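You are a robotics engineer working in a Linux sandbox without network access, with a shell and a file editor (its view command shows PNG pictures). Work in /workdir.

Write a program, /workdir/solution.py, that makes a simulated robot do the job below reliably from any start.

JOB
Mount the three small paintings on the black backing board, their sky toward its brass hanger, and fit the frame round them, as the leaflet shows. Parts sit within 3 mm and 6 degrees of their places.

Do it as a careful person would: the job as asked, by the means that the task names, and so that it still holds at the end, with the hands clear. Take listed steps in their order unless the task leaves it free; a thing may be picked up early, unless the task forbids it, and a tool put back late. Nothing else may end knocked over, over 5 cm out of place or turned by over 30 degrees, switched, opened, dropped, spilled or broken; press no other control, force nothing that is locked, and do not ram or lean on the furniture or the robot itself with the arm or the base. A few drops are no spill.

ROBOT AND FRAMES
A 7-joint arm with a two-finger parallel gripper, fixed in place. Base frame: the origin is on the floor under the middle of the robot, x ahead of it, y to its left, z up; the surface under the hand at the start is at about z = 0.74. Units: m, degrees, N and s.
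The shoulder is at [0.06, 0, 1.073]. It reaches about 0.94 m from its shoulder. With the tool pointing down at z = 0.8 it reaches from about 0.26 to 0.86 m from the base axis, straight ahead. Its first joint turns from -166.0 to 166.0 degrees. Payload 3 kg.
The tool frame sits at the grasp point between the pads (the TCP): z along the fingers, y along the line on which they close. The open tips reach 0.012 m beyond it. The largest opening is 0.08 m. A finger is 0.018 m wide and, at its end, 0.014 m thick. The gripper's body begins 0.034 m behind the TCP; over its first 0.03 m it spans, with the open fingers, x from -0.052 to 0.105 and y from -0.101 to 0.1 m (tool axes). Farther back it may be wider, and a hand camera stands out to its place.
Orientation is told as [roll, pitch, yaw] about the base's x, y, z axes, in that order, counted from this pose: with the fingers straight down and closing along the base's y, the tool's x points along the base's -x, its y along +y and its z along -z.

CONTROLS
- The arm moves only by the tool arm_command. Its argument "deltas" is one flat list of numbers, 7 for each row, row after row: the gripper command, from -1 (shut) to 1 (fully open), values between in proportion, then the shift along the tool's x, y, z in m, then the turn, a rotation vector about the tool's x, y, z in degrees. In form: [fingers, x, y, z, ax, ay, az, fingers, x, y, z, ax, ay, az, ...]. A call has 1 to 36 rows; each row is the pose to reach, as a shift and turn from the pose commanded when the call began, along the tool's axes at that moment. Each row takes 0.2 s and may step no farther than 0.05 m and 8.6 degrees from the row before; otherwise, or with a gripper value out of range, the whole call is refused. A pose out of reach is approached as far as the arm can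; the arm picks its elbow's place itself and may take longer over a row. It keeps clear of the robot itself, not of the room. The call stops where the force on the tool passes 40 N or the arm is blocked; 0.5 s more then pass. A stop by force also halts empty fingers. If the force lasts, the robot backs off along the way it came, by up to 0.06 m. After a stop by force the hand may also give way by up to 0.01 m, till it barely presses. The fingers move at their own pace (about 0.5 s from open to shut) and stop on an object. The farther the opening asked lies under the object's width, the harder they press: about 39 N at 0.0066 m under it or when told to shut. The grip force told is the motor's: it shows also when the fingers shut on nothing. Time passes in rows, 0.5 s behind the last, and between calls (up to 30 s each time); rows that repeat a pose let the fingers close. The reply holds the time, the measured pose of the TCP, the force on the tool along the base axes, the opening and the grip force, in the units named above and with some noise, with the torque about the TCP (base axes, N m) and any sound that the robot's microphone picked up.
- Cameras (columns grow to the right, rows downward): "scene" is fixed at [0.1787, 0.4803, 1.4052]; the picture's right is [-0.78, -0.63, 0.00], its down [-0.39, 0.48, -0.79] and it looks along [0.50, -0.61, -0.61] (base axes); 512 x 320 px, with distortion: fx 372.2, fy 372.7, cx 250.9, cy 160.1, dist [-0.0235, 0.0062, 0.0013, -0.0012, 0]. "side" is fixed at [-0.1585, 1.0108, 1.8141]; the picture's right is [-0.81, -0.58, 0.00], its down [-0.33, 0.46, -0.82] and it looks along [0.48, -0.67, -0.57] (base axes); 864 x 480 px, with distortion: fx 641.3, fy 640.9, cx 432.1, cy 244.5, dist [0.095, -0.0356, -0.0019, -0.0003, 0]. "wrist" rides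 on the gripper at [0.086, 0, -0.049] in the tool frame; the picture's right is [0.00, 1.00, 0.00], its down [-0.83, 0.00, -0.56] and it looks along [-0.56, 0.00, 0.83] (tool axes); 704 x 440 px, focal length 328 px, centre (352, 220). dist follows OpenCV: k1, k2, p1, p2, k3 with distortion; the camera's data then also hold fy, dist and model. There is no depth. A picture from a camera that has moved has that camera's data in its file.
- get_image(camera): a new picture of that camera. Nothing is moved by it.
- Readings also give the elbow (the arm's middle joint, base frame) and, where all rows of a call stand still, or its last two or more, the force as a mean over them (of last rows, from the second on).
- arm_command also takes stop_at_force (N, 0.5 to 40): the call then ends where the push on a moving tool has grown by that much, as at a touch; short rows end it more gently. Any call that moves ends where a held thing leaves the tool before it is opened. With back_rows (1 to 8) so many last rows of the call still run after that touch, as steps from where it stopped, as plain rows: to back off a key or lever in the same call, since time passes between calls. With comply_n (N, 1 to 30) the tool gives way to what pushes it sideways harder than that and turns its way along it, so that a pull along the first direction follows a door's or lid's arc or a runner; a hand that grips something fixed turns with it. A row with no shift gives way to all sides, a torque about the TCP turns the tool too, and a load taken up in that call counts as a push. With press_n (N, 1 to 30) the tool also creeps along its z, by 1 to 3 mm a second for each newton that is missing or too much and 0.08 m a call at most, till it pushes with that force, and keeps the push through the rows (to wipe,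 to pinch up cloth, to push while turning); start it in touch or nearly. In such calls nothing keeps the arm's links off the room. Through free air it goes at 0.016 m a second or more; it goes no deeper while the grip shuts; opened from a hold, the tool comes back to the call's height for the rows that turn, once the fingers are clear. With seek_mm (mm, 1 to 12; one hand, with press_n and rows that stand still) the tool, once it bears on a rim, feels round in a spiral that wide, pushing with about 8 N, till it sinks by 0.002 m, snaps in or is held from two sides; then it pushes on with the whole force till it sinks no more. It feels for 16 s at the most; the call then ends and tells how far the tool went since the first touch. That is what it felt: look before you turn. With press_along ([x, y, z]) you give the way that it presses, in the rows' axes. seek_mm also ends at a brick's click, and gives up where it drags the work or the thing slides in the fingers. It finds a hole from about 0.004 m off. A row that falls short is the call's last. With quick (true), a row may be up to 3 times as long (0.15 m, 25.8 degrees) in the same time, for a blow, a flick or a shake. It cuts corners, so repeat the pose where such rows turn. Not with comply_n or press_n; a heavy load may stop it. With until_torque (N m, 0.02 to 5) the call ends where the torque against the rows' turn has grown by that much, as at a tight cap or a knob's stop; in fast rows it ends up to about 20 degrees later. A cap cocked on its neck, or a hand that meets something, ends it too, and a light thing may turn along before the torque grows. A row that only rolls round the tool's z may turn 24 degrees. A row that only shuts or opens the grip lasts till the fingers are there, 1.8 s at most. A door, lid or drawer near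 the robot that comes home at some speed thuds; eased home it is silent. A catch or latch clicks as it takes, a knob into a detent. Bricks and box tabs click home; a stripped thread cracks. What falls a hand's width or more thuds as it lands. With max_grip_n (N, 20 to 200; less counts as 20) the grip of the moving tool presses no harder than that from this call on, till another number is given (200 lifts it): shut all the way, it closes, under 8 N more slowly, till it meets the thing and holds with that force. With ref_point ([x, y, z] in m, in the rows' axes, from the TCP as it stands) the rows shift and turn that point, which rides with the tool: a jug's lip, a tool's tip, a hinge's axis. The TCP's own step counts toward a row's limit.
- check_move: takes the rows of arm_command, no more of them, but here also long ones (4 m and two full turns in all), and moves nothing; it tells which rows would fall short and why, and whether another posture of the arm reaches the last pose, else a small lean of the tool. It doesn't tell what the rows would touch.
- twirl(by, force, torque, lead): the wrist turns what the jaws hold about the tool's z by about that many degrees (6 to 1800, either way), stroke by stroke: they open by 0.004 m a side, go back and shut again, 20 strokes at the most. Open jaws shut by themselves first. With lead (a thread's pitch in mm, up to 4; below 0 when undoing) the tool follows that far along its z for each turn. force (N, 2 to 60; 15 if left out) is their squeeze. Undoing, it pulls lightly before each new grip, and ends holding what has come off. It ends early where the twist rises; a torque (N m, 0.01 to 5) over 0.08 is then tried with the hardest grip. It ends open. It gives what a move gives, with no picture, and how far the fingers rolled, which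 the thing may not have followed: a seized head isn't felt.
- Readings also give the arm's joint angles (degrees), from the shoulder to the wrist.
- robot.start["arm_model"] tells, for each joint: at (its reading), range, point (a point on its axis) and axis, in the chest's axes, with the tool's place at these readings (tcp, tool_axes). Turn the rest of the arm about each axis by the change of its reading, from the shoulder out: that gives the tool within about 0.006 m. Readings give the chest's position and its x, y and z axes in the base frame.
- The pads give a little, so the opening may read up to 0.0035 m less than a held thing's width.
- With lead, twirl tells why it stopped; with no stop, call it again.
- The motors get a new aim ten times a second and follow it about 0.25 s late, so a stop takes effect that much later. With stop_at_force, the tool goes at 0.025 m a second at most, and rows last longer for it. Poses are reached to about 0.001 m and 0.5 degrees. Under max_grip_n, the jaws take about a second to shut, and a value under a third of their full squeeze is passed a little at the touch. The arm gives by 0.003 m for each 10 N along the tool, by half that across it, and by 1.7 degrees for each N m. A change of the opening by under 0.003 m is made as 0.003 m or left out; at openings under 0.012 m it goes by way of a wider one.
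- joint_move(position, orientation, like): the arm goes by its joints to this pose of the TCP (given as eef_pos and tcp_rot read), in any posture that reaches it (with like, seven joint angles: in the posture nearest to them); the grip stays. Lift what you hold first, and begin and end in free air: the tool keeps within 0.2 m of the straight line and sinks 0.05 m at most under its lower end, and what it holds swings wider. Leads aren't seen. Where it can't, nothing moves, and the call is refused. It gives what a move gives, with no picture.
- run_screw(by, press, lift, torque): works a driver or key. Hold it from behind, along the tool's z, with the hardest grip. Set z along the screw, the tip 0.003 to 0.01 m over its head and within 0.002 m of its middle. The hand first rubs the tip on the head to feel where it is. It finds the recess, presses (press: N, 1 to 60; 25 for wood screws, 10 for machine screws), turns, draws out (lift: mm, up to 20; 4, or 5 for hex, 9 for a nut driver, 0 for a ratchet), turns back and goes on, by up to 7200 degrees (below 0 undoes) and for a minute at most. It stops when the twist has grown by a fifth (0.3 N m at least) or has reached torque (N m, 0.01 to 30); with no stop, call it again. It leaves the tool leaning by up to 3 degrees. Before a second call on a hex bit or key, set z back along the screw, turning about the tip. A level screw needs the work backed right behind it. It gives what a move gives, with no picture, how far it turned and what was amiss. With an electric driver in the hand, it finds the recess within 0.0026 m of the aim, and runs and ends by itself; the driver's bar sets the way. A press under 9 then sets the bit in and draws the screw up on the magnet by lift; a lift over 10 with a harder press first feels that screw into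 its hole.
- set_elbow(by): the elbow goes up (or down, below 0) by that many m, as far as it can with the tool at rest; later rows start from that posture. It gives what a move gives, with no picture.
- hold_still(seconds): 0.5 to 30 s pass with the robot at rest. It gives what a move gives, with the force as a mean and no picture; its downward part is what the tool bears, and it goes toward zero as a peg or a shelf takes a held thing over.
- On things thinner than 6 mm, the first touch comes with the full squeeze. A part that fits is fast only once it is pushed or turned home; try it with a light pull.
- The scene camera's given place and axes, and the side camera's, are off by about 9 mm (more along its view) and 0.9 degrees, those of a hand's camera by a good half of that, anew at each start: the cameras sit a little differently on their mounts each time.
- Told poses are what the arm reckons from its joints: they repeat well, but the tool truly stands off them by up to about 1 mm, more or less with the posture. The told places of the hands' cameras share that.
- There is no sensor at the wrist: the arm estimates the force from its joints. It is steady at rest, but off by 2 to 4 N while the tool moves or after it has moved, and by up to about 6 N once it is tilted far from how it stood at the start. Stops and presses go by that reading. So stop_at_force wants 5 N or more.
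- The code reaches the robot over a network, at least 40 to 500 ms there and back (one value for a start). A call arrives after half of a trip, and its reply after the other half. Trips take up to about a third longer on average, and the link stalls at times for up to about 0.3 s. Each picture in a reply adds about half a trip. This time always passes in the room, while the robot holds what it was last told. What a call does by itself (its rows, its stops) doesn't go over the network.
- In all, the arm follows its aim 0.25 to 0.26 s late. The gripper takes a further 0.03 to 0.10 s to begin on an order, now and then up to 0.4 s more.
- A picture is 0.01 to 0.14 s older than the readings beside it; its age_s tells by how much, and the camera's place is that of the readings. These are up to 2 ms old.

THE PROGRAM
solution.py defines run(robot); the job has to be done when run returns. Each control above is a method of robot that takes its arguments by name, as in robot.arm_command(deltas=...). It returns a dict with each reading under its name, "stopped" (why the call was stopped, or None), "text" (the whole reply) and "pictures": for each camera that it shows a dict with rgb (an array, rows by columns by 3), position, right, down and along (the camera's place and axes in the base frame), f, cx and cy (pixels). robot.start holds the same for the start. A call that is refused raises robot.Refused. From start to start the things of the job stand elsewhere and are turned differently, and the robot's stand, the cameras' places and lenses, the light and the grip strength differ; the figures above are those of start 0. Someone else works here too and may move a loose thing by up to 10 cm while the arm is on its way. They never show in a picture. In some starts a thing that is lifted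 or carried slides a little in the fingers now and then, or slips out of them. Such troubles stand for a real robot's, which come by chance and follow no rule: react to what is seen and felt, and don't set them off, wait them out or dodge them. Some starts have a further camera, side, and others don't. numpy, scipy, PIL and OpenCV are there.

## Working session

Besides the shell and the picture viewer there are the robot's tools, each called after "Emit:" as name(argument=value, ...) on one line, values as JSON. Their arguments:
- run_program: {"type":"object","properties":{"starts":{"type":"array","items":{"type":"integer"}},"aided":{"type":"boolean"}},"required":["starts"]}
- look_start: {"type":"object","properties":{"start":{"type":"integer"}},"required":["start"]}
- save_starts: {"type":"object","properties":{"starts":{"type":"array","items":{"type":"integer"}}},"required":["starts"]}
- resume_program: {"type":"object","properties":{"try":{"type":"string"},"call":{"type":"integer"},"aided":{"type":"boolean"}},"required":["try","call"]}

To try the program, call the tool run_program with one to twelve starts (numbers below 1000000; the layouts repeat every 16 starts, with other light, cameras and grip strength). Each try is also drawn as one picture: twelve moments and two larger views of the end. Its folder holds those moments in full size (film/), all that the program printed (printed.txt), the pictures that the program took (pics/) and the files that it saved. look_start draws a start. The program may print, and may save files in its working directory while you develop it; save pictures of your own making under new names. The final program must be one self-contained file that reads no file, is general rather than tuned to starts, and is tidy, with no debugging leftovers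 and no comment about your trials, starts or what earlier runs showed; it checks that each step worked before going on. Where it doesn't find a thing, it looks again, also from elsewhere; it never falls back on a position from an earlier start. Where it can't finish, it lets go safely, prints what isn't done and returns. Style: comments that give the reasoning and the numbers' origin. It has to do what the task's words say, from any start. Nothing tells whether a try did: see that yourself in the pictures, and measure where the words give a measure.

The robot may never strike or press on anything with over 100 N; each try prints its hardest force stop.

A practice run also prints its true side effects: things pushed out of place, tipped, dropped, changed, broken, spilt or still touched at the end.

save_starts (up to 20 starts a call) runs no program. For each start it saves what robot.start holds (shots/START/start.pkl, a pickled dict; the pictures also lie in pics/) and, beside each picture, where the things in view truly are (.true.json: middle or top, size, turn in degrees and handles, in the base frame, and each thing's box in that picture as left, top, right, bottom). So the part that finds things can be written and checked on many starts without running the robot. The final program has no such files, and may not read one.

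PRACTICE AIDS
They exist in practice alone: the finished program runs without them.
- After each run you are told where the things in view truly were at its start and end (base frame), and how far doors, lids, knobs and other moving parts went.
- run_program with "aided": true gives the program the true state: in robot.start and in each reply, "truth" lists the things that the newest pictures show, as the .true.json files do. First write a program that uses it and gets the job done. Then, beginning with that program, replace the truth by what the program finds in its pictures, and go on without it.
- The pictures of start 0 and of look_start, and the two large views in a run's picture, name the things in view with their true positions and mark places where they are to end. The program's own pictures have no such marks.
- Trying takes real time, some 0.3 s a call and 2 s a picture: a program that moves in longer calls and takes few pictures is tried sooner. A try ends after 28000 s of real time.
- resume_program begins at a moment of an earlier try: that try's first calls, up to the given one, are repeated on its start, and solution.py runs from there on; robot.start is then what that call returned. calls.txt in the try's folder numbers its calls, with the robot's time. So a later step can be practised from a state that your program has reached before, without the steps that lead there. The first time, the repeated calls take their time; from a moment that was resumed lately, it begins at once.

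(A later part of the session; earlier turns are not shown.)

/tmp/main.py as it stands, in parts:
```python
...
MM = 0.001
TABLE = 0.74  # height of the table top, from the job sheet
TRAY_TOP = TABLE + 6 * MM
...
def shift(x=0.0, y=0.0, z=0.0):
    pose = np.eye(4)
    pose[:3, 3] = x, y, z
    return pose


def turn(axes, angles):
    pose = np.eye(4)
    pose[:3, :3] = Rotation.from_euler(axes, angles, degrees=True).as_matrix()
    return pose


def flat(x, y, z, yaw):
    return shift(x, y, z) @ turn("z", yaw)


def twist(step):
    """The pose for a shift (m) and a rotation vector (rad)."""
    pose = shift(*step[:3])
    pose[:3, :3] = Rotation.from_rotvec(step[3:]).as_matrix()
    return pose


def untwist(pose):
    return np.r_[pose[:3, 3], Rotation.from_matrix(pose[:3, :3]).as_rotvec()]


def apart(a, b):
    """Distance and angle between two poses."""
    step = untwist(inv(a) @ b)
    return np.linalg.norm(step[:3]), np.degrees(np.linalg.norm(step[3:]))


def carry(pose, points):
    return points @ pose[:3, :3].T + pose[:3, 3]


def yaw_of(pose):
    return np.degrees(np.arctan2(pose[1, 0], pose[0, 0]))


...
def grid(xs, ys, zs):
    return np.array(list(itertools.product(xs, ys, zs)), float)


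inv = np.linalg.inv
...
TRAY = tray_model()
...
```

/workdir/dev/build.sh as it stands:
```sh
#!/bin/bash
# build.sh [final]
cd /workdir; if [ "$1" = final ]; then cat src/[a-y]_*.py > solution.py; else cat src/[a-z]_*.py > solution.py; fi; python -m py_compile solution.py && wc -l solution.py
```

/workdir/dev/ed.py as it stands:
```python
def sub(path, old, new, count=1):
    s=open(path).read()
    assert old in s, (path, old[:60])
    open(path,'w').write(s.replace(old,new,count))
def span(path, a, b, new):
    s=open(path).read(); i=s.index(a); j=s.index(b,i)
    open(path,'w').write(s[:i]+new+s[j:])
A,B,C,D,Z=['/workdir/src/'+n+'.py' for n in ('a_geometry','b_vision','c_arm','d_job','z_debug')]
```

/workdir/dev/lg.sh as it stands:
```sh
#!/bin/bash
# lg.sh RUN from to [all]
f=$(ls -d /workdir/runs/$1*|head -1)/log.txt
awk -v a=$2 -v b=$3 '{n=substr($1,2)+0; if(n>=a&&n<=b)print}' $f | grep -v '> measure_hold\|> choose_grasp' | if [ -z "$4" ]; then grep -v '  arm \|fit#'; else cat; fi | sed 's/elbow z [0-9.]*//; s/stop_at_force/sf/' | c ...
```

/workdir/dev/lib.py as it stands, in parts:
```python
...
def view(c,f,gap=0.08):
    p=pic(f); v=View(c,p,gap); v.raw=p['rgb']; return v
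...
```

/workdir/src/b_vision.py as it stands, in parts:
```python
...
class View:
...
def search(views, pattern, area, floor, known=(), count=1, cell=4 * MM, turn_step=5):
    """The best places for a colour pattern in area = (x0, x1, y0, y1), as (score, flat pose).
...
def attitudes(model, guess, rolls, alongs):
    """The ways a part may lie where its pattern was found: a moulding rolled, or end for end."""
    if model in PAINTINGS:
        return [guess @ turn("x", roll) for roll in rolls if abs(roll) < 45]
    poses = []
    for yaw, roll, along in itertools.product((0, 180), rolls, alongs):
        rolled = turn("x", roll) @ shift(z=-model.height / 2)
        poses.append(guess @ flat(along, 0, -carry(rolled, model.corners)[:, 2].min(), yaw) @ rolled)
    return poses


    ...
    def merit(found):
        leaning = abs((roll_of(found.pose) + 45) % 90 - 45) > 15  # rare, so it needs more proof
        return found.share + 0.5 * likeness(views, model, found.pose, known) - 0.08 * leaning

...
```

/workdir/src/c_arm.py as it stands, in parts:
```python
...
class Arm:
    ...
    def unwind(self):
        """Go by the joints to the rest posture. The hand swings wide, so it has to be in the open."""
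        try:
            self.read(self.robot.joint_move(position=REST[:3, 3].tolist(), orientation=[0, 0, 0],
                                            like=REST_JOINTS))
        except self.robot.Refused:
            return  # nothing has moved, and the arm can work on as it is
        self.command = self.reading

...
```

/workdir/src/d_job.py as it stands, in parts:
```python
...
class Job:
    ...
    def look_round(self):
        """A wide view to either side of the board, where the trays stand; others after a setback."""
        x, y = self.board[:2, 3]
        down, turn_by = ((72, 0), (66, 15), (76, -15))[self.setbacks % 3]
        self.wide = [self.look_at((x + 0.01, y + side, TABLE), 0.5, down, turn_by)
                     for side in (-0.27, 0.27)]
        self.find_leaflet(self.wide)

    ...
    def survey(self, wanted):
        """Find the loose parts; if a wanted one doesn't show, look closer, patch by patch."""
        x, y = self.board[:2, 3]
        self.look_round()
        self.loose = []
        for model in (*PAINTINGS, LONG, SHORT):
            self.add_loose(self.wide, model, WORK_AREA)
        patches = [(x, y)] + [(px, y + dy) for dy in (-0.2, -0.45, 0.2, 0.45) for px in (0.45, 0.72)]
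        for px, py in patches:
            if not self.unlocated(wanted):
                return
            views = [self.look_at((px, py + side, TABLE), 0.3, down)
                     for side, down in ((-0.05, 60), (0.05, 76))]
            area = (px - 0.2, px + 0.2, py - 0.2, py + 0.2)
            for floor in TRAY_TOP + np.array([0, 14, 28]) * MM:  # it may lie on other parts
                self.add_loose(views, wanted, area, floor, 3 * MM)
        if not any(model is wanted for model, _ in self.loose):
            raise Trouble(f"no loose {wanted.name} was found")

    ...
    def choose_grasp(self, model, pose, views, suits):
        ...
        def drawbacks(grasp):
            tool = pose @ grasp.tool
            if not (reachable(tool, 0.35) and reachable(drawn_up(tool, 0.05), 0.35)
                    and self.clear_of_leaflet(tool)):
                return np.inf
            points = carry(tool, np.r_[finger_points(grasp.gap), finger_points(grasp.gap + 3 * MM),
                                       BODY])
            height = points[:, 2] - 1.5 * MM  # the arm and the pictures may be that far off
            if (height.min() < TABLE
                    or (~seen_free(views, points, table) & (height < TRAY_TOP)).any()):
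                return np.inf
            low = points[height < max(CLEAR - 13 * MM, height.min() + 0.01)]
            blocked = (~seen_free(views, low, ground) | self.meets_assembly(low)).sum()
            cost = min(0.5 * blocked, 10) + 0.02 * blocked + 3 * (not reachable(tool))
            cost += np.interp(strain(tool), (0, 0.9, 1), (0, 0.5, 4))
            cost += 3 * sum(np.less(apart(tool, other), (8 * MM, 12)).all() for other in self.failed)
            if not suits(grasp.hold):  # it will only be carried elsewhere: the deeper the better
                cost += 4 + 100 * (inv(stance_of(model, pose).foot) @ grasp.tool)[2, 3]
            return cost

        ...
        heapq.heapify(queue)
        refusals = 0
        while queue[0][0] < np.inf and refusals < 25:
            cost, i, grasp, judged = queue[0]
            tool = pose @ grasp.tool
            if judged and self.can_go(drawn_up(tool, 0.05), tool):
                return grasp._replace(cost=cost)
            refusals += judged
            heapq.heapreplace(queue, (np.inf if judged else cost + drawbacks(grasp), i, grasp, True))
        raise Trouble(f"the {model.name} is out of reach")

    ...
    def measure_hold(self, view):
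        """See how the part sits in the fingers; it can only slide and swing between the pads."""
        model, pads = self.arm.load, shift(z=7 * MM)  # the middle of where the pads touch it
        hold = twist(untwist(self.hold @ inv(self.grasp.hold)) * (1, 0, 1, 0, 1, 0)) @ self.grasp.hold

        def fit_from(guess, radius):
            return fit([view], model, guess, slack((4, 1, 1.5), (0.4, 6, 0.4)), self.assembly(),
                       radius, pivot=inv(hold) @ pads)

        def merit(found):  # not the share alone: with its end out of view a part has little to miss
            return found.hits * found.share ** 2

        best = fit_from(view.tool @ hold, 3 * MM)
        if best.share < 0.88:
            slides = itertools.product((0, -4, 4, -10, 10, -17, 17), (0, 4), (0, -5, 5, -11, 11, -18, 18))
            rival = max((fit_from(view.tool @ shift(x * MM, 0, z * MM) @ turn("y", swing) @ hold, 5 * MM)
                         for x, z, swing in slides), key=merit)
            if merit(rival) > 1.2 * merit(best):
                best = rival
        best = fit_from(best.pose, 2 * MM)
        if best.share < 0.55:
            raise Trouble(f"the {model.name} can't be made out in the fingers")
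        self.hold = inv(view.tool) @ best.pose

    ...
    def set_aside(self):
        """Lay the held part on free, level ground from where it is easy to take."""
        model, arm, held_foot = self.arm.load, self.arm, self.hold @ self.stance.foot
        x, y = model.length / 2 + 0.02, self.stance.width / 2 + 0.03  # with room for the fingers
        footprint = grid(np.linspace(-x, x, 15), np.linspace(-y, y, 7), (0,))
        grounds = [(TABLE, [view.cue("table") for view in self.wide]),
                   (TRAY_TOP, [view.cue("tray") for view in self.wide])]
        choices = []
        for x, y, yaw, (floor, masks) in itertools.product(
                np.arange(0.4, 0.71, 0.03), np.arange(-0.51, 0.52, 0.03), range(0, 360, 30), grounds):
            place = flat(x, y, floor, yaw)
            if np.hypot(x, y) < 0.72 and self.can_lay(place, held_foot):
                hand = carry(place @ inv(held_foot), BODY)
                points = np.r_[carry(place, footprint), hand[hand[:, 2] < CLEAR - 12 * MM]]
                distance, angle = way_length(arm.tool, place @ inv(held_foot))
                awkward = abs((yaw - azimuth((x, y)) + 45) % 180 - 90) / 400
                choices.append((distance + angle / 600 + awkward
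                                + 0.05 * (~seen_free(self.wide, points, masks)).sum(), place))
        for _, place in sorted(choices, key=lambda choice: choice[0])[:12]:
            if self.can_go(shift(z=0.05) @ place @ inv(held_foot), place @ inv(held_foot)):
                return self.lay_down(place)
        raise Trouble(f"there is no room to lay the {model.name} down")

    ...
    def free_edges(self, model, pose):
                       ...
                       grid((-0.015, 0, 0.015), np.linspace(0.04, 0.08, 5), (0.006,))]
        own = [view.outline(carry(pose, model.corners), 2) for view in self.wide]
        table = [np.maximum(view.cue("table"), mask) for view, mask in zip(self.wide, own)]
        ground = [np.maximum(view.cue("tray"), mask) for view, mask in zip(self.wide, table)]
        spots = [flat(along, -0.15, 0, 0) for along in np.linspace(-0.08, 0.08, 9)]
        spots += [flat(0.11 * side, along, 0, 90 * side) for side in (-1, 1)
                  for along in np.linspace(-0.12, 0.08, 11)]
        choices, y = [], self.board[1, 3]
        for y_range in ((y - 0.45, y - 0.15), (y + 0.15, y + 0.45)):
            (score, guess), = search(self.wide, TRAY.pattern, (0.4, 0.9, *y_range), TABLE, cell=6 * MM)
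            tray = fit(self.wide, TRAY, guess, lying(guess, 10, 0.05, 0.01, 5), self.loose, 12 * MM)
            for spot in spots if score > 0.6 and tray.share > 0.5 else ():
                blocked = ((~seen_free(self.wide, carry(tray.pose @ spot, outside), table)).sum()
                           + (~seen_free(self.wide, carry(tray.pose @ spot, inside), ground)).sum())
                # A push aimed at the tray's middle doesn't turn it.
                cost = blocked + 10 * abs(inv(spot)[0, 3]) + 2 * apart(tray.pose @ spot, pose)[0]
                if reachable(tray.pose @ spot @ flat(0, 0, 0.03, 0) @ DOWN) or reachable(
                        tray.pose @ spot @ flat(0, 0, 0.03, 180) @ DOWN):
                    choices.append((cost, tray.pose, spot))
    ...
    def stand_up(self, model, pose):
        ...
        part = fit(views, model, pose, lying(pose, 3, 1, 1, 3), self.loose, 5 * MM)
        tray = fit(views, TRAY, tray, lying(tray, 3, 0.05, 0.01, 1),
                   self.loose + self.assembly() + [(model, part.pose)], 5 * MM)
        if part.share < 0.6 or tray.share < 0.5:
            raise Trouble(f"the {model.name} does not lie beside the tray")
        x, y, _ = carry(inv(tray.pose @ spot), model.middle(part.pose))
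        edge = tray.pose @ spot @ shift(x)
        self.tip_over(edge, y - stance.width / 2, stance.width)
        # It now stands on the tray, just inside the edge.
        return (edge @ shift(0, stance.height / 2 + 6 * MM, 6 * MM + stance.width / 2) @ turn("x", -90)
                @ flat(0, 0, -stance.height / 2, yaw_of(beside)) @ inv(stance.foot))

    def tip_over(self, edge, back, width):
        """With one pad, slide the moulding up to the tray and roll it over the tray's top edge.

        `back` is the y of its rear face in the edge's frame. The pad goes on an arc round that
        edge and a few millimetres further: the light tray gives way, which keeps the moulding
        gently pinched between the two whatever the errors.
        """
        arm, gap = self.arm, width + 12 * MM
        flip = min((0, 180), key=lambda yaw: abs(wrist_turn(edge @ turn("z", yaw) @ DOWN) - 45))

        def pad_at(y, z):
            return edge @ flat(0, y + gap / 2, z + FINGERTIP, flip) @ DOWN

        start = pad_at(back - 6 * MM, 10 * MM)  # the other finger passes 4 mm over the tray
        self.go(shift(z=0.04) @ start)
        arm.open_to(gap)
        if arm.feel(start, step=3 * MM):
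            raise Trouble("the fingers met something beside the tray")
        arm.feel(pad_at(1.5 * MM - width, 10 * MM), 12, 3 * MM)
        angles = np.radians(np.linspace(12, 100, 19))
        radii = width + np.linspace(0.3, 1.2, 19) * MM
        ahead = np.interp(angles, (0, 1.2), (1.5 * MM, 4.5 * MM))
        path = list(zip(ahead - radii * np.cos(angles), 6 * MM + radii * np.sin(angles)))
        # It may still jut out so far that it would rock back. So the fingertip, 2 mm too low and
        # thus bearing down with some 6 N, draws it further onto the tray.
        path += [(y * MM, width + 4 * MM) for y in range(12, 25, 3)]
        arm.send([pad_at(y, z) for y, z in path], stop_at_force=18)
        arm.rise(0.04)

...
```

```bash
cd /workdir && export PYTHONPATH=$PYTHONPATH:dev && python - <<'EOF'
from ed import *
sub(B,'''        poses.append(guess @ flat(along, 0, -carry(rolled, model.corners)[:, 2].min(), yaw) @ rolled)
''','''        lowest = carry(rolled, model.corners)[:, 2].min()
        poses.append(guess @ flat(along, 0, -lowest, yaw) @ rolled)
''')
sub(C,'''"""Go by the joints to the rest posture. The hand swings wide, so it has to be in the open."""''',
      '''"""Go by the joints to the rest posture; only in the open, as the hand may swing wide."""''')
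sub(D,'''"""A wide view to either side of the board, where the trays stand; others after a setback."""''',
      '''"""A wide view to either side of the board, from another angle after each setback."""''')
sub(D,'''        patches = [(x, y)] + [(px, y + dy) for dy in (-0.2, -0.45, 0.2, 0.45) for px in (0.45, 0.72)]
        for px, py in patches:
''','''        patches = [(px, y + side) for side in (-0.2, -0.45, 0.2, 0.45) for px in (0.45, 0.72)]
        for px, py in [(x, y)] + patches:
''')
sub(D,'''            cost += 3 * sum(np.less(apart(tool, other), (8 * MM, 12)).all() for other in self.failed)
''','''            cost += sum(3 for other in self.failed if all(np.less(apart(tool, other), (0.008, 12))))
''')
sub(D,'''            heapq.heapreplace(queue, (np.inf if judged else cost + drawbacks(grasp), i, grasp, True))
''','''            cost = np.inf if judged else cost + drawbacks(grasp)
            heapq.heapreplace(queue, (cost, i, grasp, True))
''')
sub(D,'''        hold = twist(untwist(self.hold @ inv(self.grasp.hold)) * (1, 0, 1, 0, 1, 0)) @ self.grasp.hold
''','''        slid = untwist(self.hold @ inv(self.grasp.hold)) * (1, 0, 1, 0, 1, 0)
        hold = twist(slid) @ self.grasp.hold
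''')
span(D,'            slides = itertools.product((0, -4','            if merit(rival)','''            slides = [shift(x * MM, 0, z * MM) @ turn("y", swing) for z in (0, 4)
                      for x in (0, -4, 4, -10, 10, -17, 17) for swing in (0, -5, 5, -11, 11, -18, 18)]
            rival = max((fit_from(view.tool @ slide @ hold, 5 * MM) for slide in slides), key=merit)
''')
sub(D,'''            slides = [shift(x * MM, 0, z * MM) @ turn("y", swing) for z in (0, 4)
                      for x in (0, -4, 4, -10, 10, -17, 17) for swing in (0, -5, 5, -11, 11, -18, 18)]
''','''            slides = [shift(x * MM, 0, z * MM) @ turn("y", swing)
                      for x in (0, -4, 4, -10, 10, -17, 17) for z in (0, 4)
                      for swing in (0, -5, 5, -11, 11, -18, 18)]
''')
sub(D,'''        for x, y, yaw, (floor, masks) in itertools.product(
                np.arange(0.4, 0.71, 0.03), np.arange(-0.51, 0.52, 0.03), range(0, 360, 30), grounds):
''','''        spots = grid(np.arange(0.4, 0.71, 0.03), np.arange(-0.51, 0.52, 0.03), range(0, 360, 30))
        for (x, y, yaw), (floor, masks) in itertools.product(spots, grounds):
''')
sub(D,'''        for y_range in ((y - 0.45, y - 0.15), (y + 0.15, y + 0.45)):
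            (score, guess), = search(self.wide, TRAY.pattern, (0.4, 0.9, *y_range), TABLE, cell=6 * MM)
''','''        for area in ((0.4, 0.9, y - 0.45, y - 0.15), (0.4, 0.9, y + 0.15, y + 0.45)):
            (score, guess), = search(self.wide, TRAY.pattern, area, TABLE, cell=6 * MM)
''')
span(D,'        # It now stands on the tray, just inside','    def tip_over','''        # It now stands on the tray, just inside the edge.
        middle = edge @ shift(0, stance.height / 2 + 6 * MM, TRAY_TOP - TABLE + stance.width / 2)
        return (middle @ turn("x", -90) @ flat(0, 0, -stance.height / 2, yaw_of(beside))
                @ inv(stance.foot))

''')
EOF
awk 'length>100{print FILENAME":"FNR": "$0}' src/[a-y]_*.py; dev/build.sh
```

```text
1565 solution.py
```

Emit:
run_program(starts=[1004,1010,1011,1014,2003,2005,2008,2015,3010,3015,3020,3022])

```text
start 1004: the program ran to its end; ended at 410 s after 247 calls; force stops 0; side effects: none; picture: runs/031_start1004/film.png
truly, at the start (base frame, m): backing board middle [0.66, -0.08, 0.749], turned -90.0 degrees; lighthouse painting middle [0.599, -0.35, 0.754], turned -173.0 degrees; sunset painting middle [0.768, 0.239, 0.754], turned -99.0 degrees; sailing boat painting middle [0.652, 0.277, 0.754], turned 118.0 degrees; long frame moulding middle [0.673, 0.133, 0.759], turned -3.0 degrees; long frame moulding middle [0.682, -0.291, 0.759], turned -5.0 degrees; short frame moulding middle [0.727, -0.405, 0.759], turned -5.0 degrees; short frame moulding middle [0.57, 0.279, 0.759], turned 82.0 degrees; moulding parts board middle [0.681, -0.356, 0.749], turned -95.0 degrees
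truly, at the end (base frame, m): backing board middle [0.66, -0.08, 0.749], turned -90.0 degrees; lighthouse painting middle [0.649, -0.004, 0.757], turned -90.0 degrees; sunset painting middle [0.649, -0.08, 0.757], turned -89.0 degrees; sailing boat painting middle [0.65, -0.157, 0.757], turned -90.0 degrees; long frame moulding middle [0.69, -0.08, 0.762], turned 90.0 degrees; long frame moulding middle [0.608, -0.08, 0.762], turned -90.0 degrees; short frame moulding middle [0.65, -0.207, 0.762], turned 0.0 degrees; short frame moulding middle [0.649, 0.047, 0.762], turned -180.0 degrees; painting parts board middle [0.681, 0.198, 0.749], turned -93.0 degrees
[119] Setback: the grip on the long moulding reads 0 mm.
[247] Done: the paintings and the frame sit in their places.
[247] time 410 cpu 51

start 1010: the program ran to its end; ended at 431 s after 266 calls; force stops 0; side effects: none; picture: runs/031_start1010/film.png
truly, at the start (base frame, m): backing board middle [0.61, -0.03, 0.749], turned -90.0 degrees; lighthouse painting middle [0.531, -0.341, 0.754], turned 153.0 degrees; sunset painting middle [0.704, 0.29, 0.754], turned -93.0 degrees; sailing boat painting middle [0.596, 0.239, 0.754], turned -164.0 degrees; long frame moulding middle [0.501, 0.146, 0.759], turned 0.0 degrees; long frame moulding middle [0.635, -0.245, 0.759], turned 0.0 degrees; short frame moulding middle [0.69, -0.355, 0.759], turned 0.0 degrees; short frame moulding middle [0.521, 0.32, 0.759], turned 31.0 degrees; painting parts board middle [0.621, 0.24, 0.749], turned -87.0 degrees; triptych leaflet middle [0.91, -0.031, 0.873], turned -88.0 degrees
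truly, at the end (base frame, m): backing board middle [0.611, -0.03, 0.749], turned -90.0 degrees; lighthouse painting middle [0.599, 0.046, 0.757], turned -90.0 degrees; sunset painting middle [0.599, -0.031, 0.757], turned -90.0 degrees; sailing boat painting middle [0.599, -0.106, 0.757], turned -90.0 degrees; long frame moulding middle [0.559, -0.03, 0.762], turned -90.0 degrees; long frame moulding middle [0.641, -0.03, 0.762], turned 90.0 degrees; short frame moulding middle [0.599, -0.158, 0.762], turned 0.0 degrees; short frame moulding middle [0.6, 0.096, 0.762], turned -180.0 degrees; painting parts board middle [0.621, 0.24, 0.749], turned -87.0 degrees
[266] Done: the paintings and the frame sit in their places.
[266] time 430 cpu 45

start 1011: the program ran to its end; ended at 585 s after 319 calls; force stops 0; side effects: none; picture: runs/031_start1011/film.png
truly, at the start (base frame, m): backing board middle [0.71, -0.08, 0.749], turned -90.0 degrees; lighthouse painting middle [0.625, -0.415, 0.754], turned 25.0 degrees; sunset painting middle [0.825, 0.245, 0.754], turned -96.0 degrees; sailing boat painting middle [0.704, 0.3, 0.754], turned 62.0 degrees; long frame moulding middle [0.735, 0.135, 0.759], turned 0.0 degrees; long frame moulding middle [0.735, -0.295, 0.759], turned 0.0 degrees; short frame moulding middle [0.79, -0.405, 0.759], turned 0.0 degrees; short frame moulding middle [0.648, 0.174, 0.759], turned 177.0 degrees; moulding parts board middle [0.74, -0.36, 0.749], turned -90.0 degrees
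truly, at the end (base frame, m): backing board middle [0.71, -0.079, 0.749], turned -90.0 degrees; lighthouse painting middle [0.699, -0.003, 0.757], turned -90.0 degrees; sunset painting middle [0.7, -0.079, 0.757], turned -89.0 degrees; sailing boat painting middle [0.7, -0.155, 0.757], turned -90.0 degrees; long frame moulding middle [0.658, -0.079, 0.762], turned -90.0 degrees; long frame moulding middle [0.741, -0.079, 0.762], turned 90.0 degrees; short frame moulding middle [0.7, -0.206, 0.762], turned 1.0 degrees; short frame moulding middle [0.699, 0.048, 0.762], turned -179.0 degrees
[31] Setback: the lighthouse painting slipped out of the fingers.
[105] Setback: the sunset painting slipped out of the fingers.
[252] Setback: the short moulding slipped out of the fingers.
[319] Done: the paintings and the frame sit in their places.
[319] time 584 cpu 67

start 1014: the program ran to its end; ended at 355 s after 226 calls; force stops 0; side effects: none; picture: runs/031_start1014/film.png
truly, at the start (base frame, m): backing board middle [0.66, -0.13, 0.749], turned -90.0 degrees; lighthouse painting middle [0.591, -0.522, 0.753], turned -153.0 degrees; sunset painting middle [0.758, 0.181, 0.754], turned -97.0 degrees; sailing boat painting middle [0.668, 0.183, 0.754], turned 92.0 degrees; long frame moulding middle [0.666, 0.073, 0.759], turned -1.0 degrees; long frame moulding middle [0.678, -0.334, 0.759], turned 2.0 degrees; short frame moulding middle [0.737, -0.442, 0.759], turned 2.0 degrees; short frame moulding middle [0.575, 0.245, 0.759], turned 75.0 degrees; moulding parts board middle [0.685, -0.398, 0.749], turned -88.0 degrees
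truly, at the end (base frame, m): backing board middle [0.657, -0.128, 0.749], turned -89.0 degrees; lighthouse painting middle [0.645, -0.052, 0.757], turned -90.0 degrees; sunset painting middle [0.647, -0.128, 0.757], turned -89.0 degrees; sailing boat painting middle [0.648, -0.204, 0.757], turned -89.0 degrees; long frame moulding middle [0.687, -0.127, 0.762], turned 91.0 degrees; long frame moulding middle [0.605, -0.128, 0.762], turned -89.0 degrees; short frame moulding middle [0.648, -0.255, 0.762], turned 0.0 degrees; short frame moulding middle [0.645, 0.0, 0.762], turned -180.0 degrees; painting parts board middle [0.672, 0.138, 0.749], turned -91.0 degrees
[226] Done: the paintings and the frame sit in their places.
[226] time 355 cpu 19

start 2003: the program ran to its end; ended at 642 s after 327 calls; force stops 0; side effects: none; picture: runs/031_start2003/film.png
truly, at the start (base frame, m): backing board middle [0.71, -0.08, 0.749], turned -90.0 degrees; lighthouse painting middle [0.625, -0.415, 0.754], turned 25.0 degrees; sunset painting middle [0.825, 0.245, 0.754], turned -96.0 degrees; sailing boat painting middle [0.704, 0.3, 0.754], turned 62.0 degrees; long frame moulding middle [0.735, 0.135, 0.759], turned 0.0 degrees; long frame moulding middle [0.735, -0.295, 0.759], turned 0.0 degrees; short frame moulding middle [0.79, -0.405, 0.759], turned 0.0 degrees; short frame moulding middle [0.648, 0.174, 0.759], turned 177.0 degrees; painting parts board middle [0.74, 0.2, 0.749], turned -90.0 degrees
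truly, at the end (base frame, m): backing board middle [0.711, -0.078, 0.749], turned -90.0 degrees; lighthouse painting middle [0.701, -0.002, 0.757], turned -90.0 degrees; sunset painting middle [0.7, -0.078, 0.757], turned -90.0 degrees; sailing boat painting middle [0.7, -0.154, 0.757], turned -90.0 degrees; long frame moulding middle [0.741, -0.078, 0.762], turned 90.0 degrees; long frame moulding middle [0.659, -0.078, 0.762], turned -90.0 degrees; short frame moulding middle [0.7, -0.205, 0.762], turned 0.0 degrees; short frame moulding middle [0.7, 0.049, 0.762], turned -180.0 degrees
[176] Setback: the board is not where it was.
[327] Done: the paintings and the frame sit in their places.
[327] time 642 cpu 76

start 2005: the program ran to its end; ended at 392 s after 243 calls; force stops 0; side effects: none; picture: runs/031_start2005/film.png
truly, at the start (base frame, m): backing board middle [0.71, -0.18, 0.749], turned -90.0 degrees; lighthouse painting middle [0.67, -0.493, 0.754], turned 81.0 degrees; sunset painting middle [0.811, 0.136, 0.754], turned -98.0 degrees; sailing boat painting middle [0.598, 0.088, 0.754], turned 165.0 degrees; long frame moulding middle [0.717, 0.029, 0.759], turned -2.0 degrees; long frame moulding middle [0.735, -0.395, 0.759], turned 0.0 degrees; short frame moulding middle [0.79, -0.505, 0.759], turned 0.0 degrees; short frame moulding middle [0.63, 0.187, 0.759], turned -144.0 degrees
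truly, at the end (base frame, m): backing board middle [0.708, -0.18, 0.749], turned -91.0 degrees; lighthouse painting middle [0.697, -0.104, 0.757], turned -91.0 degrees; sunset painting middle [0.697, -0.18, 0.757], turned -90.0 degrees; sailing boat painting middle [0.696, -0.256, 0.757], turned -91.0 degrees; long frame moulding middle [0.738, -0.18, 0.762], turned 89.0 degrees; long frame moulding middle [0.656, -0.18, 0.762], turned -91.0 degrees; short frame moulding middle [0.695, -0.307, 0.762], turned -1.0 degrees; short frame moulding middle [0.698, -0.053, 0.762], turned 179.0 degrees; painting parts board middle [0.724, 0.094, 0.749], turned -92.0 degrees
[243] Done: the paintings and the frame sit in their places.
[243] time 392 cpu 33

start 2008: the program ran to its end; ended at 511 s after 263 calls; force stops 0; side effects: none; picture: runs/031_start2008/film.png
truly, at the start (base frame, m): backing board middle [0.71, -0.18, 0.749], turned -90.0 degrees; lighthouse painting middle [0.677, -0.508, 0.754], turned -9.0 degrees; sunset painting middle [0.825, 0.145, 0.754], turned -96.0 degrees; sailing boat painting middle [0.708, 0.207, 0.754], turned 144.0 degrees; long frame moulding middle [0.735, 0.035, 0.759], turned 0.0 degrees; long frame moulding middle [0.735, -0.395, 0.759], turned 0.0 degrees; short frame moulding middle [0.79, -0.505, 0.759], turned 0.0 degrees; short frame moulding middle [0.586, 0.12, 0.758], turned 36.0 degrees
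truly, at the end (base frame, m): backing board middle [0.71, -0.18, 0.749], turned -90.0 degrees; lighthouse painting middle [0.7, -0.104, 0.757], turned -90.0 degrees; sunset painting middle [0.7, -0.18, 0.757], turned -90.0 degrees; sailing boat painting middle [0.701, -0.256, 0.757], turned -89.0 degrees; long frame moulding middle [0.659, -0.181, 0.762], turned -90.0 degrees; long frame moulding middle [0.74, -0.18, 0.762], turned 90.0 degrees; short frame moulding middle [0.7, -0.307, 0.762], turned 0.0 degrees; short frame moulding middle [0.699, -0.053, 0.762], turned -180.0 degrees; painting parts board middle [0.74, 0.1, 0.749], turned -90.0 degrees
[80] Setback: the sailing boat painting has been moved.
[263] Done: the paintings and the frame sit in their places.
[263] time 511 cpu 50

start 2015: the program ran to its end; ended at 489 s after 259 calls; force stops 0; side effects: none; picture: runs/031_start2015/film.png
truly, at the start (base frame, m): backing board middle [0.61, -0.08, 0.749], turned -90.0 degrees; lighthouse painting middle [0.502, -0.376, 0.754], turned 3.0 degrees; sunset painting middle [0.713, 0.236, 0.754], turned -96.0 degrees; sailing boat painting middle [0.623, 0.235, 0.754], turned 93.0 degrees; long frame moulding middle [0.624, 0.125, 0.759], turned 0.0 degrees; long frame moulding middle [0.621, -0.292, 0.759], turned 2.0 degrees; short frame moulding middle [0.592, -0.496, 0.75], turned 177.0 degrees; short frame moulding middle [0.52, 0.273, 0.759], turned 172.0 degrees; painting parts board middle [0.629, 0.19, 0.749], turned -90.0 degrees
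truly, at the end (base frame, m): backing board middle [0.611, -0.081, 0.749], turned -89.0 degrees; lighthouse painting middle [0.599, -0.005, 0.757], turned -89.0 degrees; sunset painting middle [0.6, -0.081, 0.757], turned -89.0 degrees; sailing boat painting middle [0.601, -0.156, 0.757], turned -89.0 degrees; long frame moulding middle [0.641, -0.081, 0.762], turned 91.0 degrees; long frame moulding middle [0.559, -0.082, 0.762], turned -89.0 degrees; short frame moulding middle [0.601, -0.208, 0.762], turned 1.0 degrees; short frame moulding middle [0.598, 0.046, 0.762], turned -179.0 degrees; painting parts board middle [0.629, 0.19, 0.749], turned -90.0 degrees
[259] Done: the paintings and the frame sit in their places.
[259] time 489 cpu 23

start 3010: the program ran to its end; ended at 442 s after 264 calls; force stops 0; side effects: none; picture: runs/031_start3010/film.png
truly, at the start (base frame, m): backing board middle [0.61, -0.03, 0.749], turned -90.0 degrees; lighthouse painting middle [0.531, -0.341, 0.754], turned 153.0 degrees; sunset painting middle [0.704, 0.29, 0.754], turned -93.0 degrees; sailing boat painting middle [0.596, 0.239, 0.754], turned -164.0 degrees; long frame moulding middle [0.501, 0.146, 0.759], turned 0.0 degrees; long frame moulding middle [0.635, -0.245, 0.759], turned 0.0 degrees; short frame moulding middle [0.69, -0.355, 0.759], turned 0.0 degrees; short frame moulding middle [0.521, 0.32, 0.759], turned 31.0 degrees; moulding parts board middle [0.64, -0.31, 0.749], turned -90.0 degrees
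truly, at the end (base frame, m): backing board middle [0.611, -0.03, 0.749], turned -90.0 degrees; lighthouse painting middle [0.6, 0.045, 0.757], turned -90.0 degrees; sunset painting middle [0.6, -0.03, 0.757], turned -89.0 degrees; sailing boat painting middle [0.601, -0.106, 0.757], turned -90.0 degrees; long frame moulding middle [0.559, -0.03, 0.762], turned -90.0 degrees; long frame moulding middle [0.641, -0.03, 0.762], turned 91.0 degrees; short frame moulding middle [0.601, -0.157, 0.762], turned 0.0 degrees; short frame moulding middle [0.599, 0.097, 0.762], turned -179.0 degrees; painting parts board middle [0.621, 0.24, 0.749], turned -87.0 degrees
[264] Done: the paintings and the frame sit in their places.
[264] time 442 cpu 49

start 3015: the program ran to its end; ended at 577 s after 267 calls; force stops 0; side effects: none; picture: runs/031_start3015/film.png
truly, at the start (base frame, m): backing board middle [0.61, 0.17, 0.749], turned -90.0 degrees; lighthouse painting middle [0.584, -0.219, 0.754], turned -176.0 degrees; sunset painting middle [0.714, 0.487, 0.754], turned -93.0 degrees; sailing boat painting middle [0.624, 0.483, 0.754], turned 96.0 degrees; long frame moulding middle [0.628, 0.373, 0.759], turned 3.0 degrees; long frame moulding middle [0.635, -0.045, 0.759], turned 0.0 degrees; short frame moulding middle [0.69, -0.155, 0.759], turned 0.0 degrees; short frame moulding middle [0.535, 0.555, 0.757], turned 46.0 degrees; painting parts board middle [0.631, 0.438, 0.749], turned -87.0 degrees
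truly, at the end (base frame, m): backing board middle [0.611, 0.17, 0.749], turned -90.0 degrees; lighthouse painting middle [0.599, 0.246, 0.757], turned -90.0 degrees; sunset painting middle [0.599, 0.17, 0.757], turned -90.0 degrees; sailing boat painting middle [0.6, 0.094, 0.757], turned -89.0 degrees; long frame moulding middle [0.641, 0.17, 0.762], turned 90.0 degrees; long frame moulding middle [0.559, 0.17, 0.762], turned -90.0 degrees; short frame moulding middle [0.6, 0.043, 0.762], turned 0.0 degrees; short frame moulding middle [0.599, 0.297, 0.762], turned -180.0 degrees; moulding parts board middle [0.64, -0.11, 0.749], turned -90.0 degrees
[172] Setback: the long moulding slipped out of the fingers.
[267] Done: the paintings and the frame sit in their places.
[267] time 576 cpu 48

start 3020: the program ran to its end; ended at 427 s after 239 calls; force stops 0; side effects: none; picture: runs/031_start3020/film.png
truly, at the start (base frame, m): backing board middle [0.66, -0.08, 0.749], turned -90.0 degrees; lighthouse painting middle [0.599, -0.35, 0.754], turned -173.0 degrees; sunset painting middle [0.768, 0.239, 0.754], turned -99.0 degrees; sailing boat painting middle [0.652, 0.277, 0.754], turned 118.0 degrees; long frame moulding middle [0.673, 0.133, 0.759], turned -3.0 degrees; long frame moulding middle [0.682, -0.291, 0.759], turned -5.0 degrees; short frame moulding middle [0.727, -0.405, 0.759], turned -5.0 degrees; short frame moulding middle [0.57, 0.279, 0.759], turned 82.0 degrees; moulding parts board middle [0.681, -0.356, 0.749], turned -95.0 degrees
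truly, at the end (base frame, m): backing board middle [0.66, -0.078, 0.749], turned -90.0 degrees; lighthouse painting middle [0.65, -0.002, 0.757], turned -90.0 degrees; sunset painting middle [0.649, -0.079, 0.757], turned -90.0 degrees; sailing boat painting middle [0.649, -0.154, 0.757], turned -90.0 degrees; long frame moulding middle [0.608, -0.078, 0.762], turned -90.0 degrees; long frame moulding middle [0.69, -0.078, 0.762], turned 90.0 degrees; short frame moulding middle [0.649, -0.205, 0.762], turned 0.0 degrees; short frame moulding middle [0.649, 0.049, 0.762], turned -180.0 degrees; painting parts board middle [0.681, 0.198, 0.749], turned -93.0 degrees
[52] Setback: the sunset painting has been moved.
[239] Done: the paintings and the frame sit in their places.
[239] time 427 cpu 32

start 3022: the program ran to its end; ended at 447 s after 258 calls; force stops 0; side effects: none; picture: runs/031_start3022/film.png
truly, at the start (base frame, m): backing board middle [0.605, -0.221, 0.749], turned -92.0 degrees; lighthouse painting middle [0.542, -0.528, 0.754], turned 105.0 degrees; sunset painting middle [0.718, 0.101, 0.754], turned -94.0 degrees; sailing boat painting middle [0.596, 0.083, 0.754], turned 93.0 degrees; long frame moulding middle [0.632, -0.011, 0.759], turned 2.0 degrees; long frame moulding middle [0.609, -0.43, 0.759], turned 1.0 degrees; short frame moulding middle [0.666, -0.539, 0.759], turned 1.0 degrees; short frame moulding middle [0.534, 0.091, 0.759], turned -88.0 degrees; moulding parts board middle [0.615, -0.495, 0.749], turned -89.0 degrees
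truly, at the end (base frame, m): backing board middle [0.605, -0.22, 0.749], turned -92.0 degrees; lighthouse painting middle [0.596, -0.144, 0.757], turned -91.0 degrees; sunset painting middle [0.595, -0.22, 0.757], turned -92.0 degrees; sailing boat painting middle [0.592, -0.296, 0.757], turned -92.0 degrees; long frame moulding middle [0.553, -0.219, 0.762], turned -92.0 degrees; long frame moulding middle [0.635, -0.221, 0.762], turned 88.0 degrees; short frame moulding middle [0.59, -0.347, 0.762], turned -1.0 degrees; short frame moulding middle [0.597, -0.093, 0.762], turned 179.0 degrees; painting parts board middle [0.634, 0.054, 0.749], turned -88.0 degrees
[104] Setback: the sailing boat painting slipped out of the fingers.
[258] Done: the paintings and the frame sit in their places.
[258] time 447 cpu 33
```

```bash
cd /workdir; cp -r src dev/src_v31; W=165 dev/lg.sh 031_start1004 108 134 all | grep -v 'fit#\|> inspect\|> do_step\|> survey\|> examine\|> take' | sed 's/j3 .*//' | awk '!/arm/ || /sf/ || /gap 0.0[0-7]/' | head -30; echo; W=150 dev/lg.sh 031_start2003 125 260 | grep -v '> inspect\|> do_step\|> survey\|> examine\|> take' | head -70
```

```text
[112 t192] < examine (680.3,-290.0,746.7) y-4.8 t0.3 roll 0
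[113 t192] < choose_grasp cost 0.7 [-53.3   0.   29. ] [0. 0. 0.] gap 0.0320
[116 t199]   arm 2  [0.6272, -0.2849, 0.8262] [0.2, 0.4, -4.9] F [0.5, 0.5, 1.3] gap 0.0322   
[117 t201]   arm 3  [0.6271, -0.2853, 0.7973] [0.3, 0.4, -4.9] F [0.5, 0.0, 0.4] gap 0.0322   
[118 t203]   arm 8 {'sf': 8} [0.627, -0.2857, 0.7753] [0.6, 0.1, -4.9] F [0.9, -0.1, 0.8] gap 0.0322   
[119 t204] PRINT Setback: the grip on the long moulding reads 0 mm.
[120 t205]   arm 2  [0.6269, -0.2858, 0.7753] [0.6, 0.1, -4.9] F [0.7, -0.1, 0.9] gap 0.0039   
[121 t206]   arm 4  [0.6266, -0.2851, 0.8253] [0.6, 0.1, -4.9] F [-0.1, -0.6, 0.0] gap 0.0039   
[126 t213] < inspect [0, 1, 2] board (647.9,-79.3,739.9) y-90.0 t0.0
[130 t221] < survey long m(679.8,-349.4,748.3) y-0.1 t1.3; long m(671.5,134.8,745.4) y-2.8 t2.0; short (720.0,-413.2,756.1) y-4.6 t24.8; short (574.0,288.8,746.4) y8

[131 t257] < examine (580.1,-150.7,740.4) y-90.0 t0.4 roll -0
[132 t257] < choose_grasp cost 0.6 [-8.   0.  15.5] [  0.   0. 180.] gap 0.0620
[140 t273] < measure_hold [-7.7 -0.5 15.9] [-0.4 -0.2  0.1] part (580.0,-150.8,789.2) y-90.2 t0.0
[140 t273] > mount 2
[142 t276] < measure_hold [-7.8 -0.5 15.8] [-0.2 -0.2  0.1] part (699.6,-150.3,791.2) y-90.1 t0.2
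[144 t279] < measure_hold [-7.7 -0.5 15.8] [-0.2 -0.1  0. ] part (700.2,-156.6,790.4) y-90.0 t0.2
[146 t281] < measure_hold [-7.8 -0.5 15.8] [-0.2 -0.1  0. ] part (700.2,-156.8,762.6) y-90.0 t0.3
[149 t286] < measure_hold [-7.7 -0.5 15.8] [-0.1 -0.   0. ] part (700.1,-155.9,749.6) y-90.1 t0.1
[156 t300] < inspect [0, 1, 2] board (700.6,-80.2,740.3) y-90.1 t0.0
[161 t308] < examine (735.4,134.4,746.6) y-0.2 t0.7 roll 1
[162 t308] < choose_grasp cost 1.1 [53.2  0.  29. ] [  0.   0. 180.] gap 0.0320
[170 t327] < measure_hold [82.6 -0.8 30.6] [ 0.9 -0.6 -0.2] part (705.6,134.4,789.9) y-0.7 t0.6
[170 t327] > mount 3
[174 t348] < measure_hold [82.8 -0.8 30.6] [ 0.4 -0.2  0.1] part (741.3,-81.1,790.7) y89.8 t0.5
[176 t350] < measure_hold [82.9 -0.8 30.7] [0.5 0.  0.1] part (742.3,-77.4,791.9) y89.8 t0.3
[176 t350] PRINT Setback: the board is not where it was.
[177 t352] > set_aside
[178 t352] > lay_down
[180 t364] < measure_hold [82.9 -0.8 30.8] [0.7 0.  0.2] part (609.6,-90.2,789.8) y89.7 t0.3
[189 t382] < inspect [0, 1, 2] board (700.5,-80.2,740.5) y-90.0 t0.0
[193 t391] < survey long m(735.9,-296.1,745.2) y-0.2 t1.0; long m(612.4,-92.5,748.7) y89.4 t2.2; short (791.4,-406.9,745.4) y0.2 t2.1; short (649.2,17
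[198 t403] < examine (612.6,-89.2,741.1) y90.0 t3.0 roll 3
[199 t403] < choose_grasp cost 1.2 [-53.3   0.   29. ] [0. 0. 0.] gap 0.0320
[207 t422] < measure_hold [-52.9   0.4  29. ] [ 1.1 -0.7  0. ] part (614.1,-89.7,789.7) y90.1 t0.9
[207 t422] > mount 3
[209 t426] < measure_hold [-52.9   0.4  29.2] [ 1.1 -0.8  0. ] part (741.0,-80.3,790.1) y90.0 t0.2
[211 t428] < measure_hold [-52.9   0.4  28.5] [ 0.6 -0.3  0. ] part (741.3,-80.4,763.5) y90.0 t0.4
[214 t433] < measure_hold [-52.9   0.5  28.6] [ 0.4 -0.3  0. ] part (741.3,-80.2,750.0) y89.5 t0.2
[221 t448] < inspect [0, 1, 2, 3] board (700.8,-79.2,740.5) y-90.3 t0.0
[226 t456] < examine (735.2,-296.3,746.3) y-0.1 t0.6 roll 0
[227 t456] < choose_grasp cost 1.0 [-79.9   0.   29. ] [0. 0. 0.] gap 0.0320
[235 t470] < measure_hold [-78.6   0.5  27.4] [ 0.3 -0.5 -0. ] part (734.1,-297.1,791.3) y0.1 t0.5
[235 t470] > mount 4
[237 t476] < measure_hold [-78.8   0.5  27.8] [ 0.2 -0.9 -0.1] part (660.6,-79.9,788.9) y-90.5 t0.6
[239 t478] < measure_hold [-78.7   0.4  27.6] [ 0.4 -0.9 -0. ] part (659.4,-79.7,791.7) y-90.5 t0.2
[241 t481] < measure_hold [-78.7   0.5  27.6] [ 0.3 -0.9 -0. ] part (659.0,-79.4,764.1) y-90.5 t0.3
[244 t486] < measure_hold [-78.7   0.5  27.5] [ 0.2 -1.   0. ] part (659.4,-79.7,750.3) y-90.0 t0.3
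[251 t499] < inspect [0, 1, 2, 3, 4] board (700.6,-79.5,740.6) y-90.3 t0.0
[256 t508] < examine (648.7,173.1,746.3) y176.6 t0.5 roll -0
[257 t508] < choose_grasp cost 0.2 [ 0.  0. 29.] [  0.   0. 180.] gap 0.0320
```

```bash
cd /workdir && W=150 dev/lg.sh 031_start1010 100 210 | grep -v '> inspect\|> do_step\|> survey\|> examine\|> take' | head -50; grep -c 'set_aside' runs/03[01]_*/log.txt | grep -v ':0'; grep -c 'joint_move' runs/03[01]_*/log.txt | cut -d: -f2 | tr '\n' ' '; grep -c 'set_elbow' runs/03[01]_*/log.txt | cut -d: -f2 | tr '\n' ' '
```

```text
[102 t165] < measure_hold [-8.3 -0.1 15. ] [ 0.3 -0.5  0.2] part (595.7,238.0,790.1) y-163.9 t0.7
[102 t165] > mount 2
[104 t170] < measure_hold [-8.6  0.  16.5] [-0.1 -2.9 -0. ] part (599.2,-105.4,788.0) y-89.8 t2.6
[106 t171] < measure_hold [-8.6  0.  16.5] [-0.1 -2.9 -0.1] part (598.7,-105.7,789.8) y-89.8 t0.3
[108 t173] < measure_hold [-8.7  0.  16.5] [-0.1 -2.9 -0.1] part (599.3,-105.5,761.7) y-89.8 t0.1
[111 t177] < measure_hold [-8.6 -0.  16.4] [-0.1 -3.2  0. ] part (598.4,-105.9,749.4) y-89.9 t0.2
[118 t188] < inspect [0, 1, 2] board (598.8,-29.8,739.8) y-90.0 t0.0
[123 t196] < examine (634.3,-244.7,746.7) y0.0 t0.6 roll 1
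[124 t196] < choose_grasp cost 0.7 [-53.3   0.   29. ] [0. 0. 0.] gap 0.0320
[132 t209] < measure_hold [-52.7   0.1  29.1] [-0.3 -0.1 -0. ] part (633.8,-244.9,789.8) y0.1 t0.5
[132 t209] > mount 3
[134 t215] < measure_hold [-52.7  -0.   29.3] [-0.2 -0.3 -0.1] part (641.0,-29.0,790.2) y89.7 t0.2
[136 t217] < measure_hold [-52.6   0.   29.1] [-0.1 -0.2 -0.1] part (639.7,-29.4,762.3) y90.2 t0.3
[139 t221] < measure_hold [-52.6   0.   29. ] [-0.1 -0.2 -0.1] part (639.4,-29.6,749.3) y90.2 t0.2
[146 t232] < inspect [0, 1, 2, 3] board (598.8,-29.7,740.0) y-90.0 t0.0
[151 t239] < examine (500.4,145.8,746.2) y-0.1 t0.2 roll 0
[152 t239] < choose_grasp cost 0.8 [-53.3   0.   29. ] [0. 0. 0.] gap 0.0320
[160 t250] < measure_hold [-53.3  -0.   29.6] [-0.  -2.1 -0.2] part (499.2,145.3,787.2) y0.2 t2.2
[160 t250] > mount 4
[162 t256] < measure_hold [-53.4   0.1  29.3] [-0.5 -1.9 -0.1] part (557.3,-30.4,790.2) y-89.9 t0.5
[164 t258] < measure_hold [-53.4   0.1  29.4] [-0.5 -1.9 -0.1] part (558.0,-29.7,761.2) y-89.8 t0.3
[167 t262] < measure_hold [-53.4   0.1  29.2] [-0.4 -1.8 -0.1] part (558.0,-29.4,749.4) y-89.9 t0.3
[174 t275] < inspect [0, 1, 2, 3, 4] board (598.8,-29.8,740.0) y-89.9 t0.0
[179 t282] < examine (520.2,319.7,746.4) y30.4 t0.3 roll -0
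[180 t282] < choose_grasp cost 0.2 [ 0.  0. 29.] [0. 0. 0.] gap 0.0320
[188 t294] < measure_hold [-0.3 -0.1 28.9] [-0.1  1.  -0.4] part (520.9,320.3,789.6) y30.6 t1.0
[188 t294] > mount 5
[191 t303] < measure_hold [-0.7 -0.3 29.4] [ 0.3 -1.5 -0.5] part (598.7,102.5,789.7) y179.9 t2.4
[193 t307] < measure_hold [-0.5 -0.2 29. ] [ 0.2 -1.1 -0.4] part (598.0,102.1,789.9) y179.9 t0.5
[195 t308] < measure_hold [ 0.3 -0.  28.1] [ 0.1  1.7 -0.2] part (597.7,101.8,763.0) y179.7 t2.7
[197 t310] < measure_hold [ 0.2  0.  26.4] [ 0.6  4.7 -0.2] part (597.6,102.5,764.5) y-179.9 t3.0
[198 t314] > set_aside
[199 t314] > lay_down
[201 t324] < measure_hold [-0.2 -0.1 28.7] [ 0.1  0.1 -0.3] part (461.9,59.7,788.3) y-180.0 t4.5
[209 t347]   joint_move [0.002, 0.0001, 1.3941] [0.4499, 0.0002, 1.03]
runs/030_start63/log.txt:1
runs/030_start69/log.txt:1
runs/030_start71/log.txt:1
runs/030_start72/log.txt:1
runs/030_start76/log.txt:1
runs/030_start77/log.txt:2
runs/031_start1010/log.txt:1
runs/031_start1011/log.txt:1
runs/031_start2003/log.txt:2
runs/031_start2005/log.txt:1
runs/031_start2008/log.txt:1
runs/031_start3010/log.txt:1
runs/031_start3015/log.txt:1
1 0 0 1 0 0 0 0 0 0 0 0 1 1 1 1 0 1 0 0 1 0 0 1 0 0 0 0 0 0 0 0 0 0 0 0 0 0 0 0 0 0 0 0 0 0 0 0 
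```

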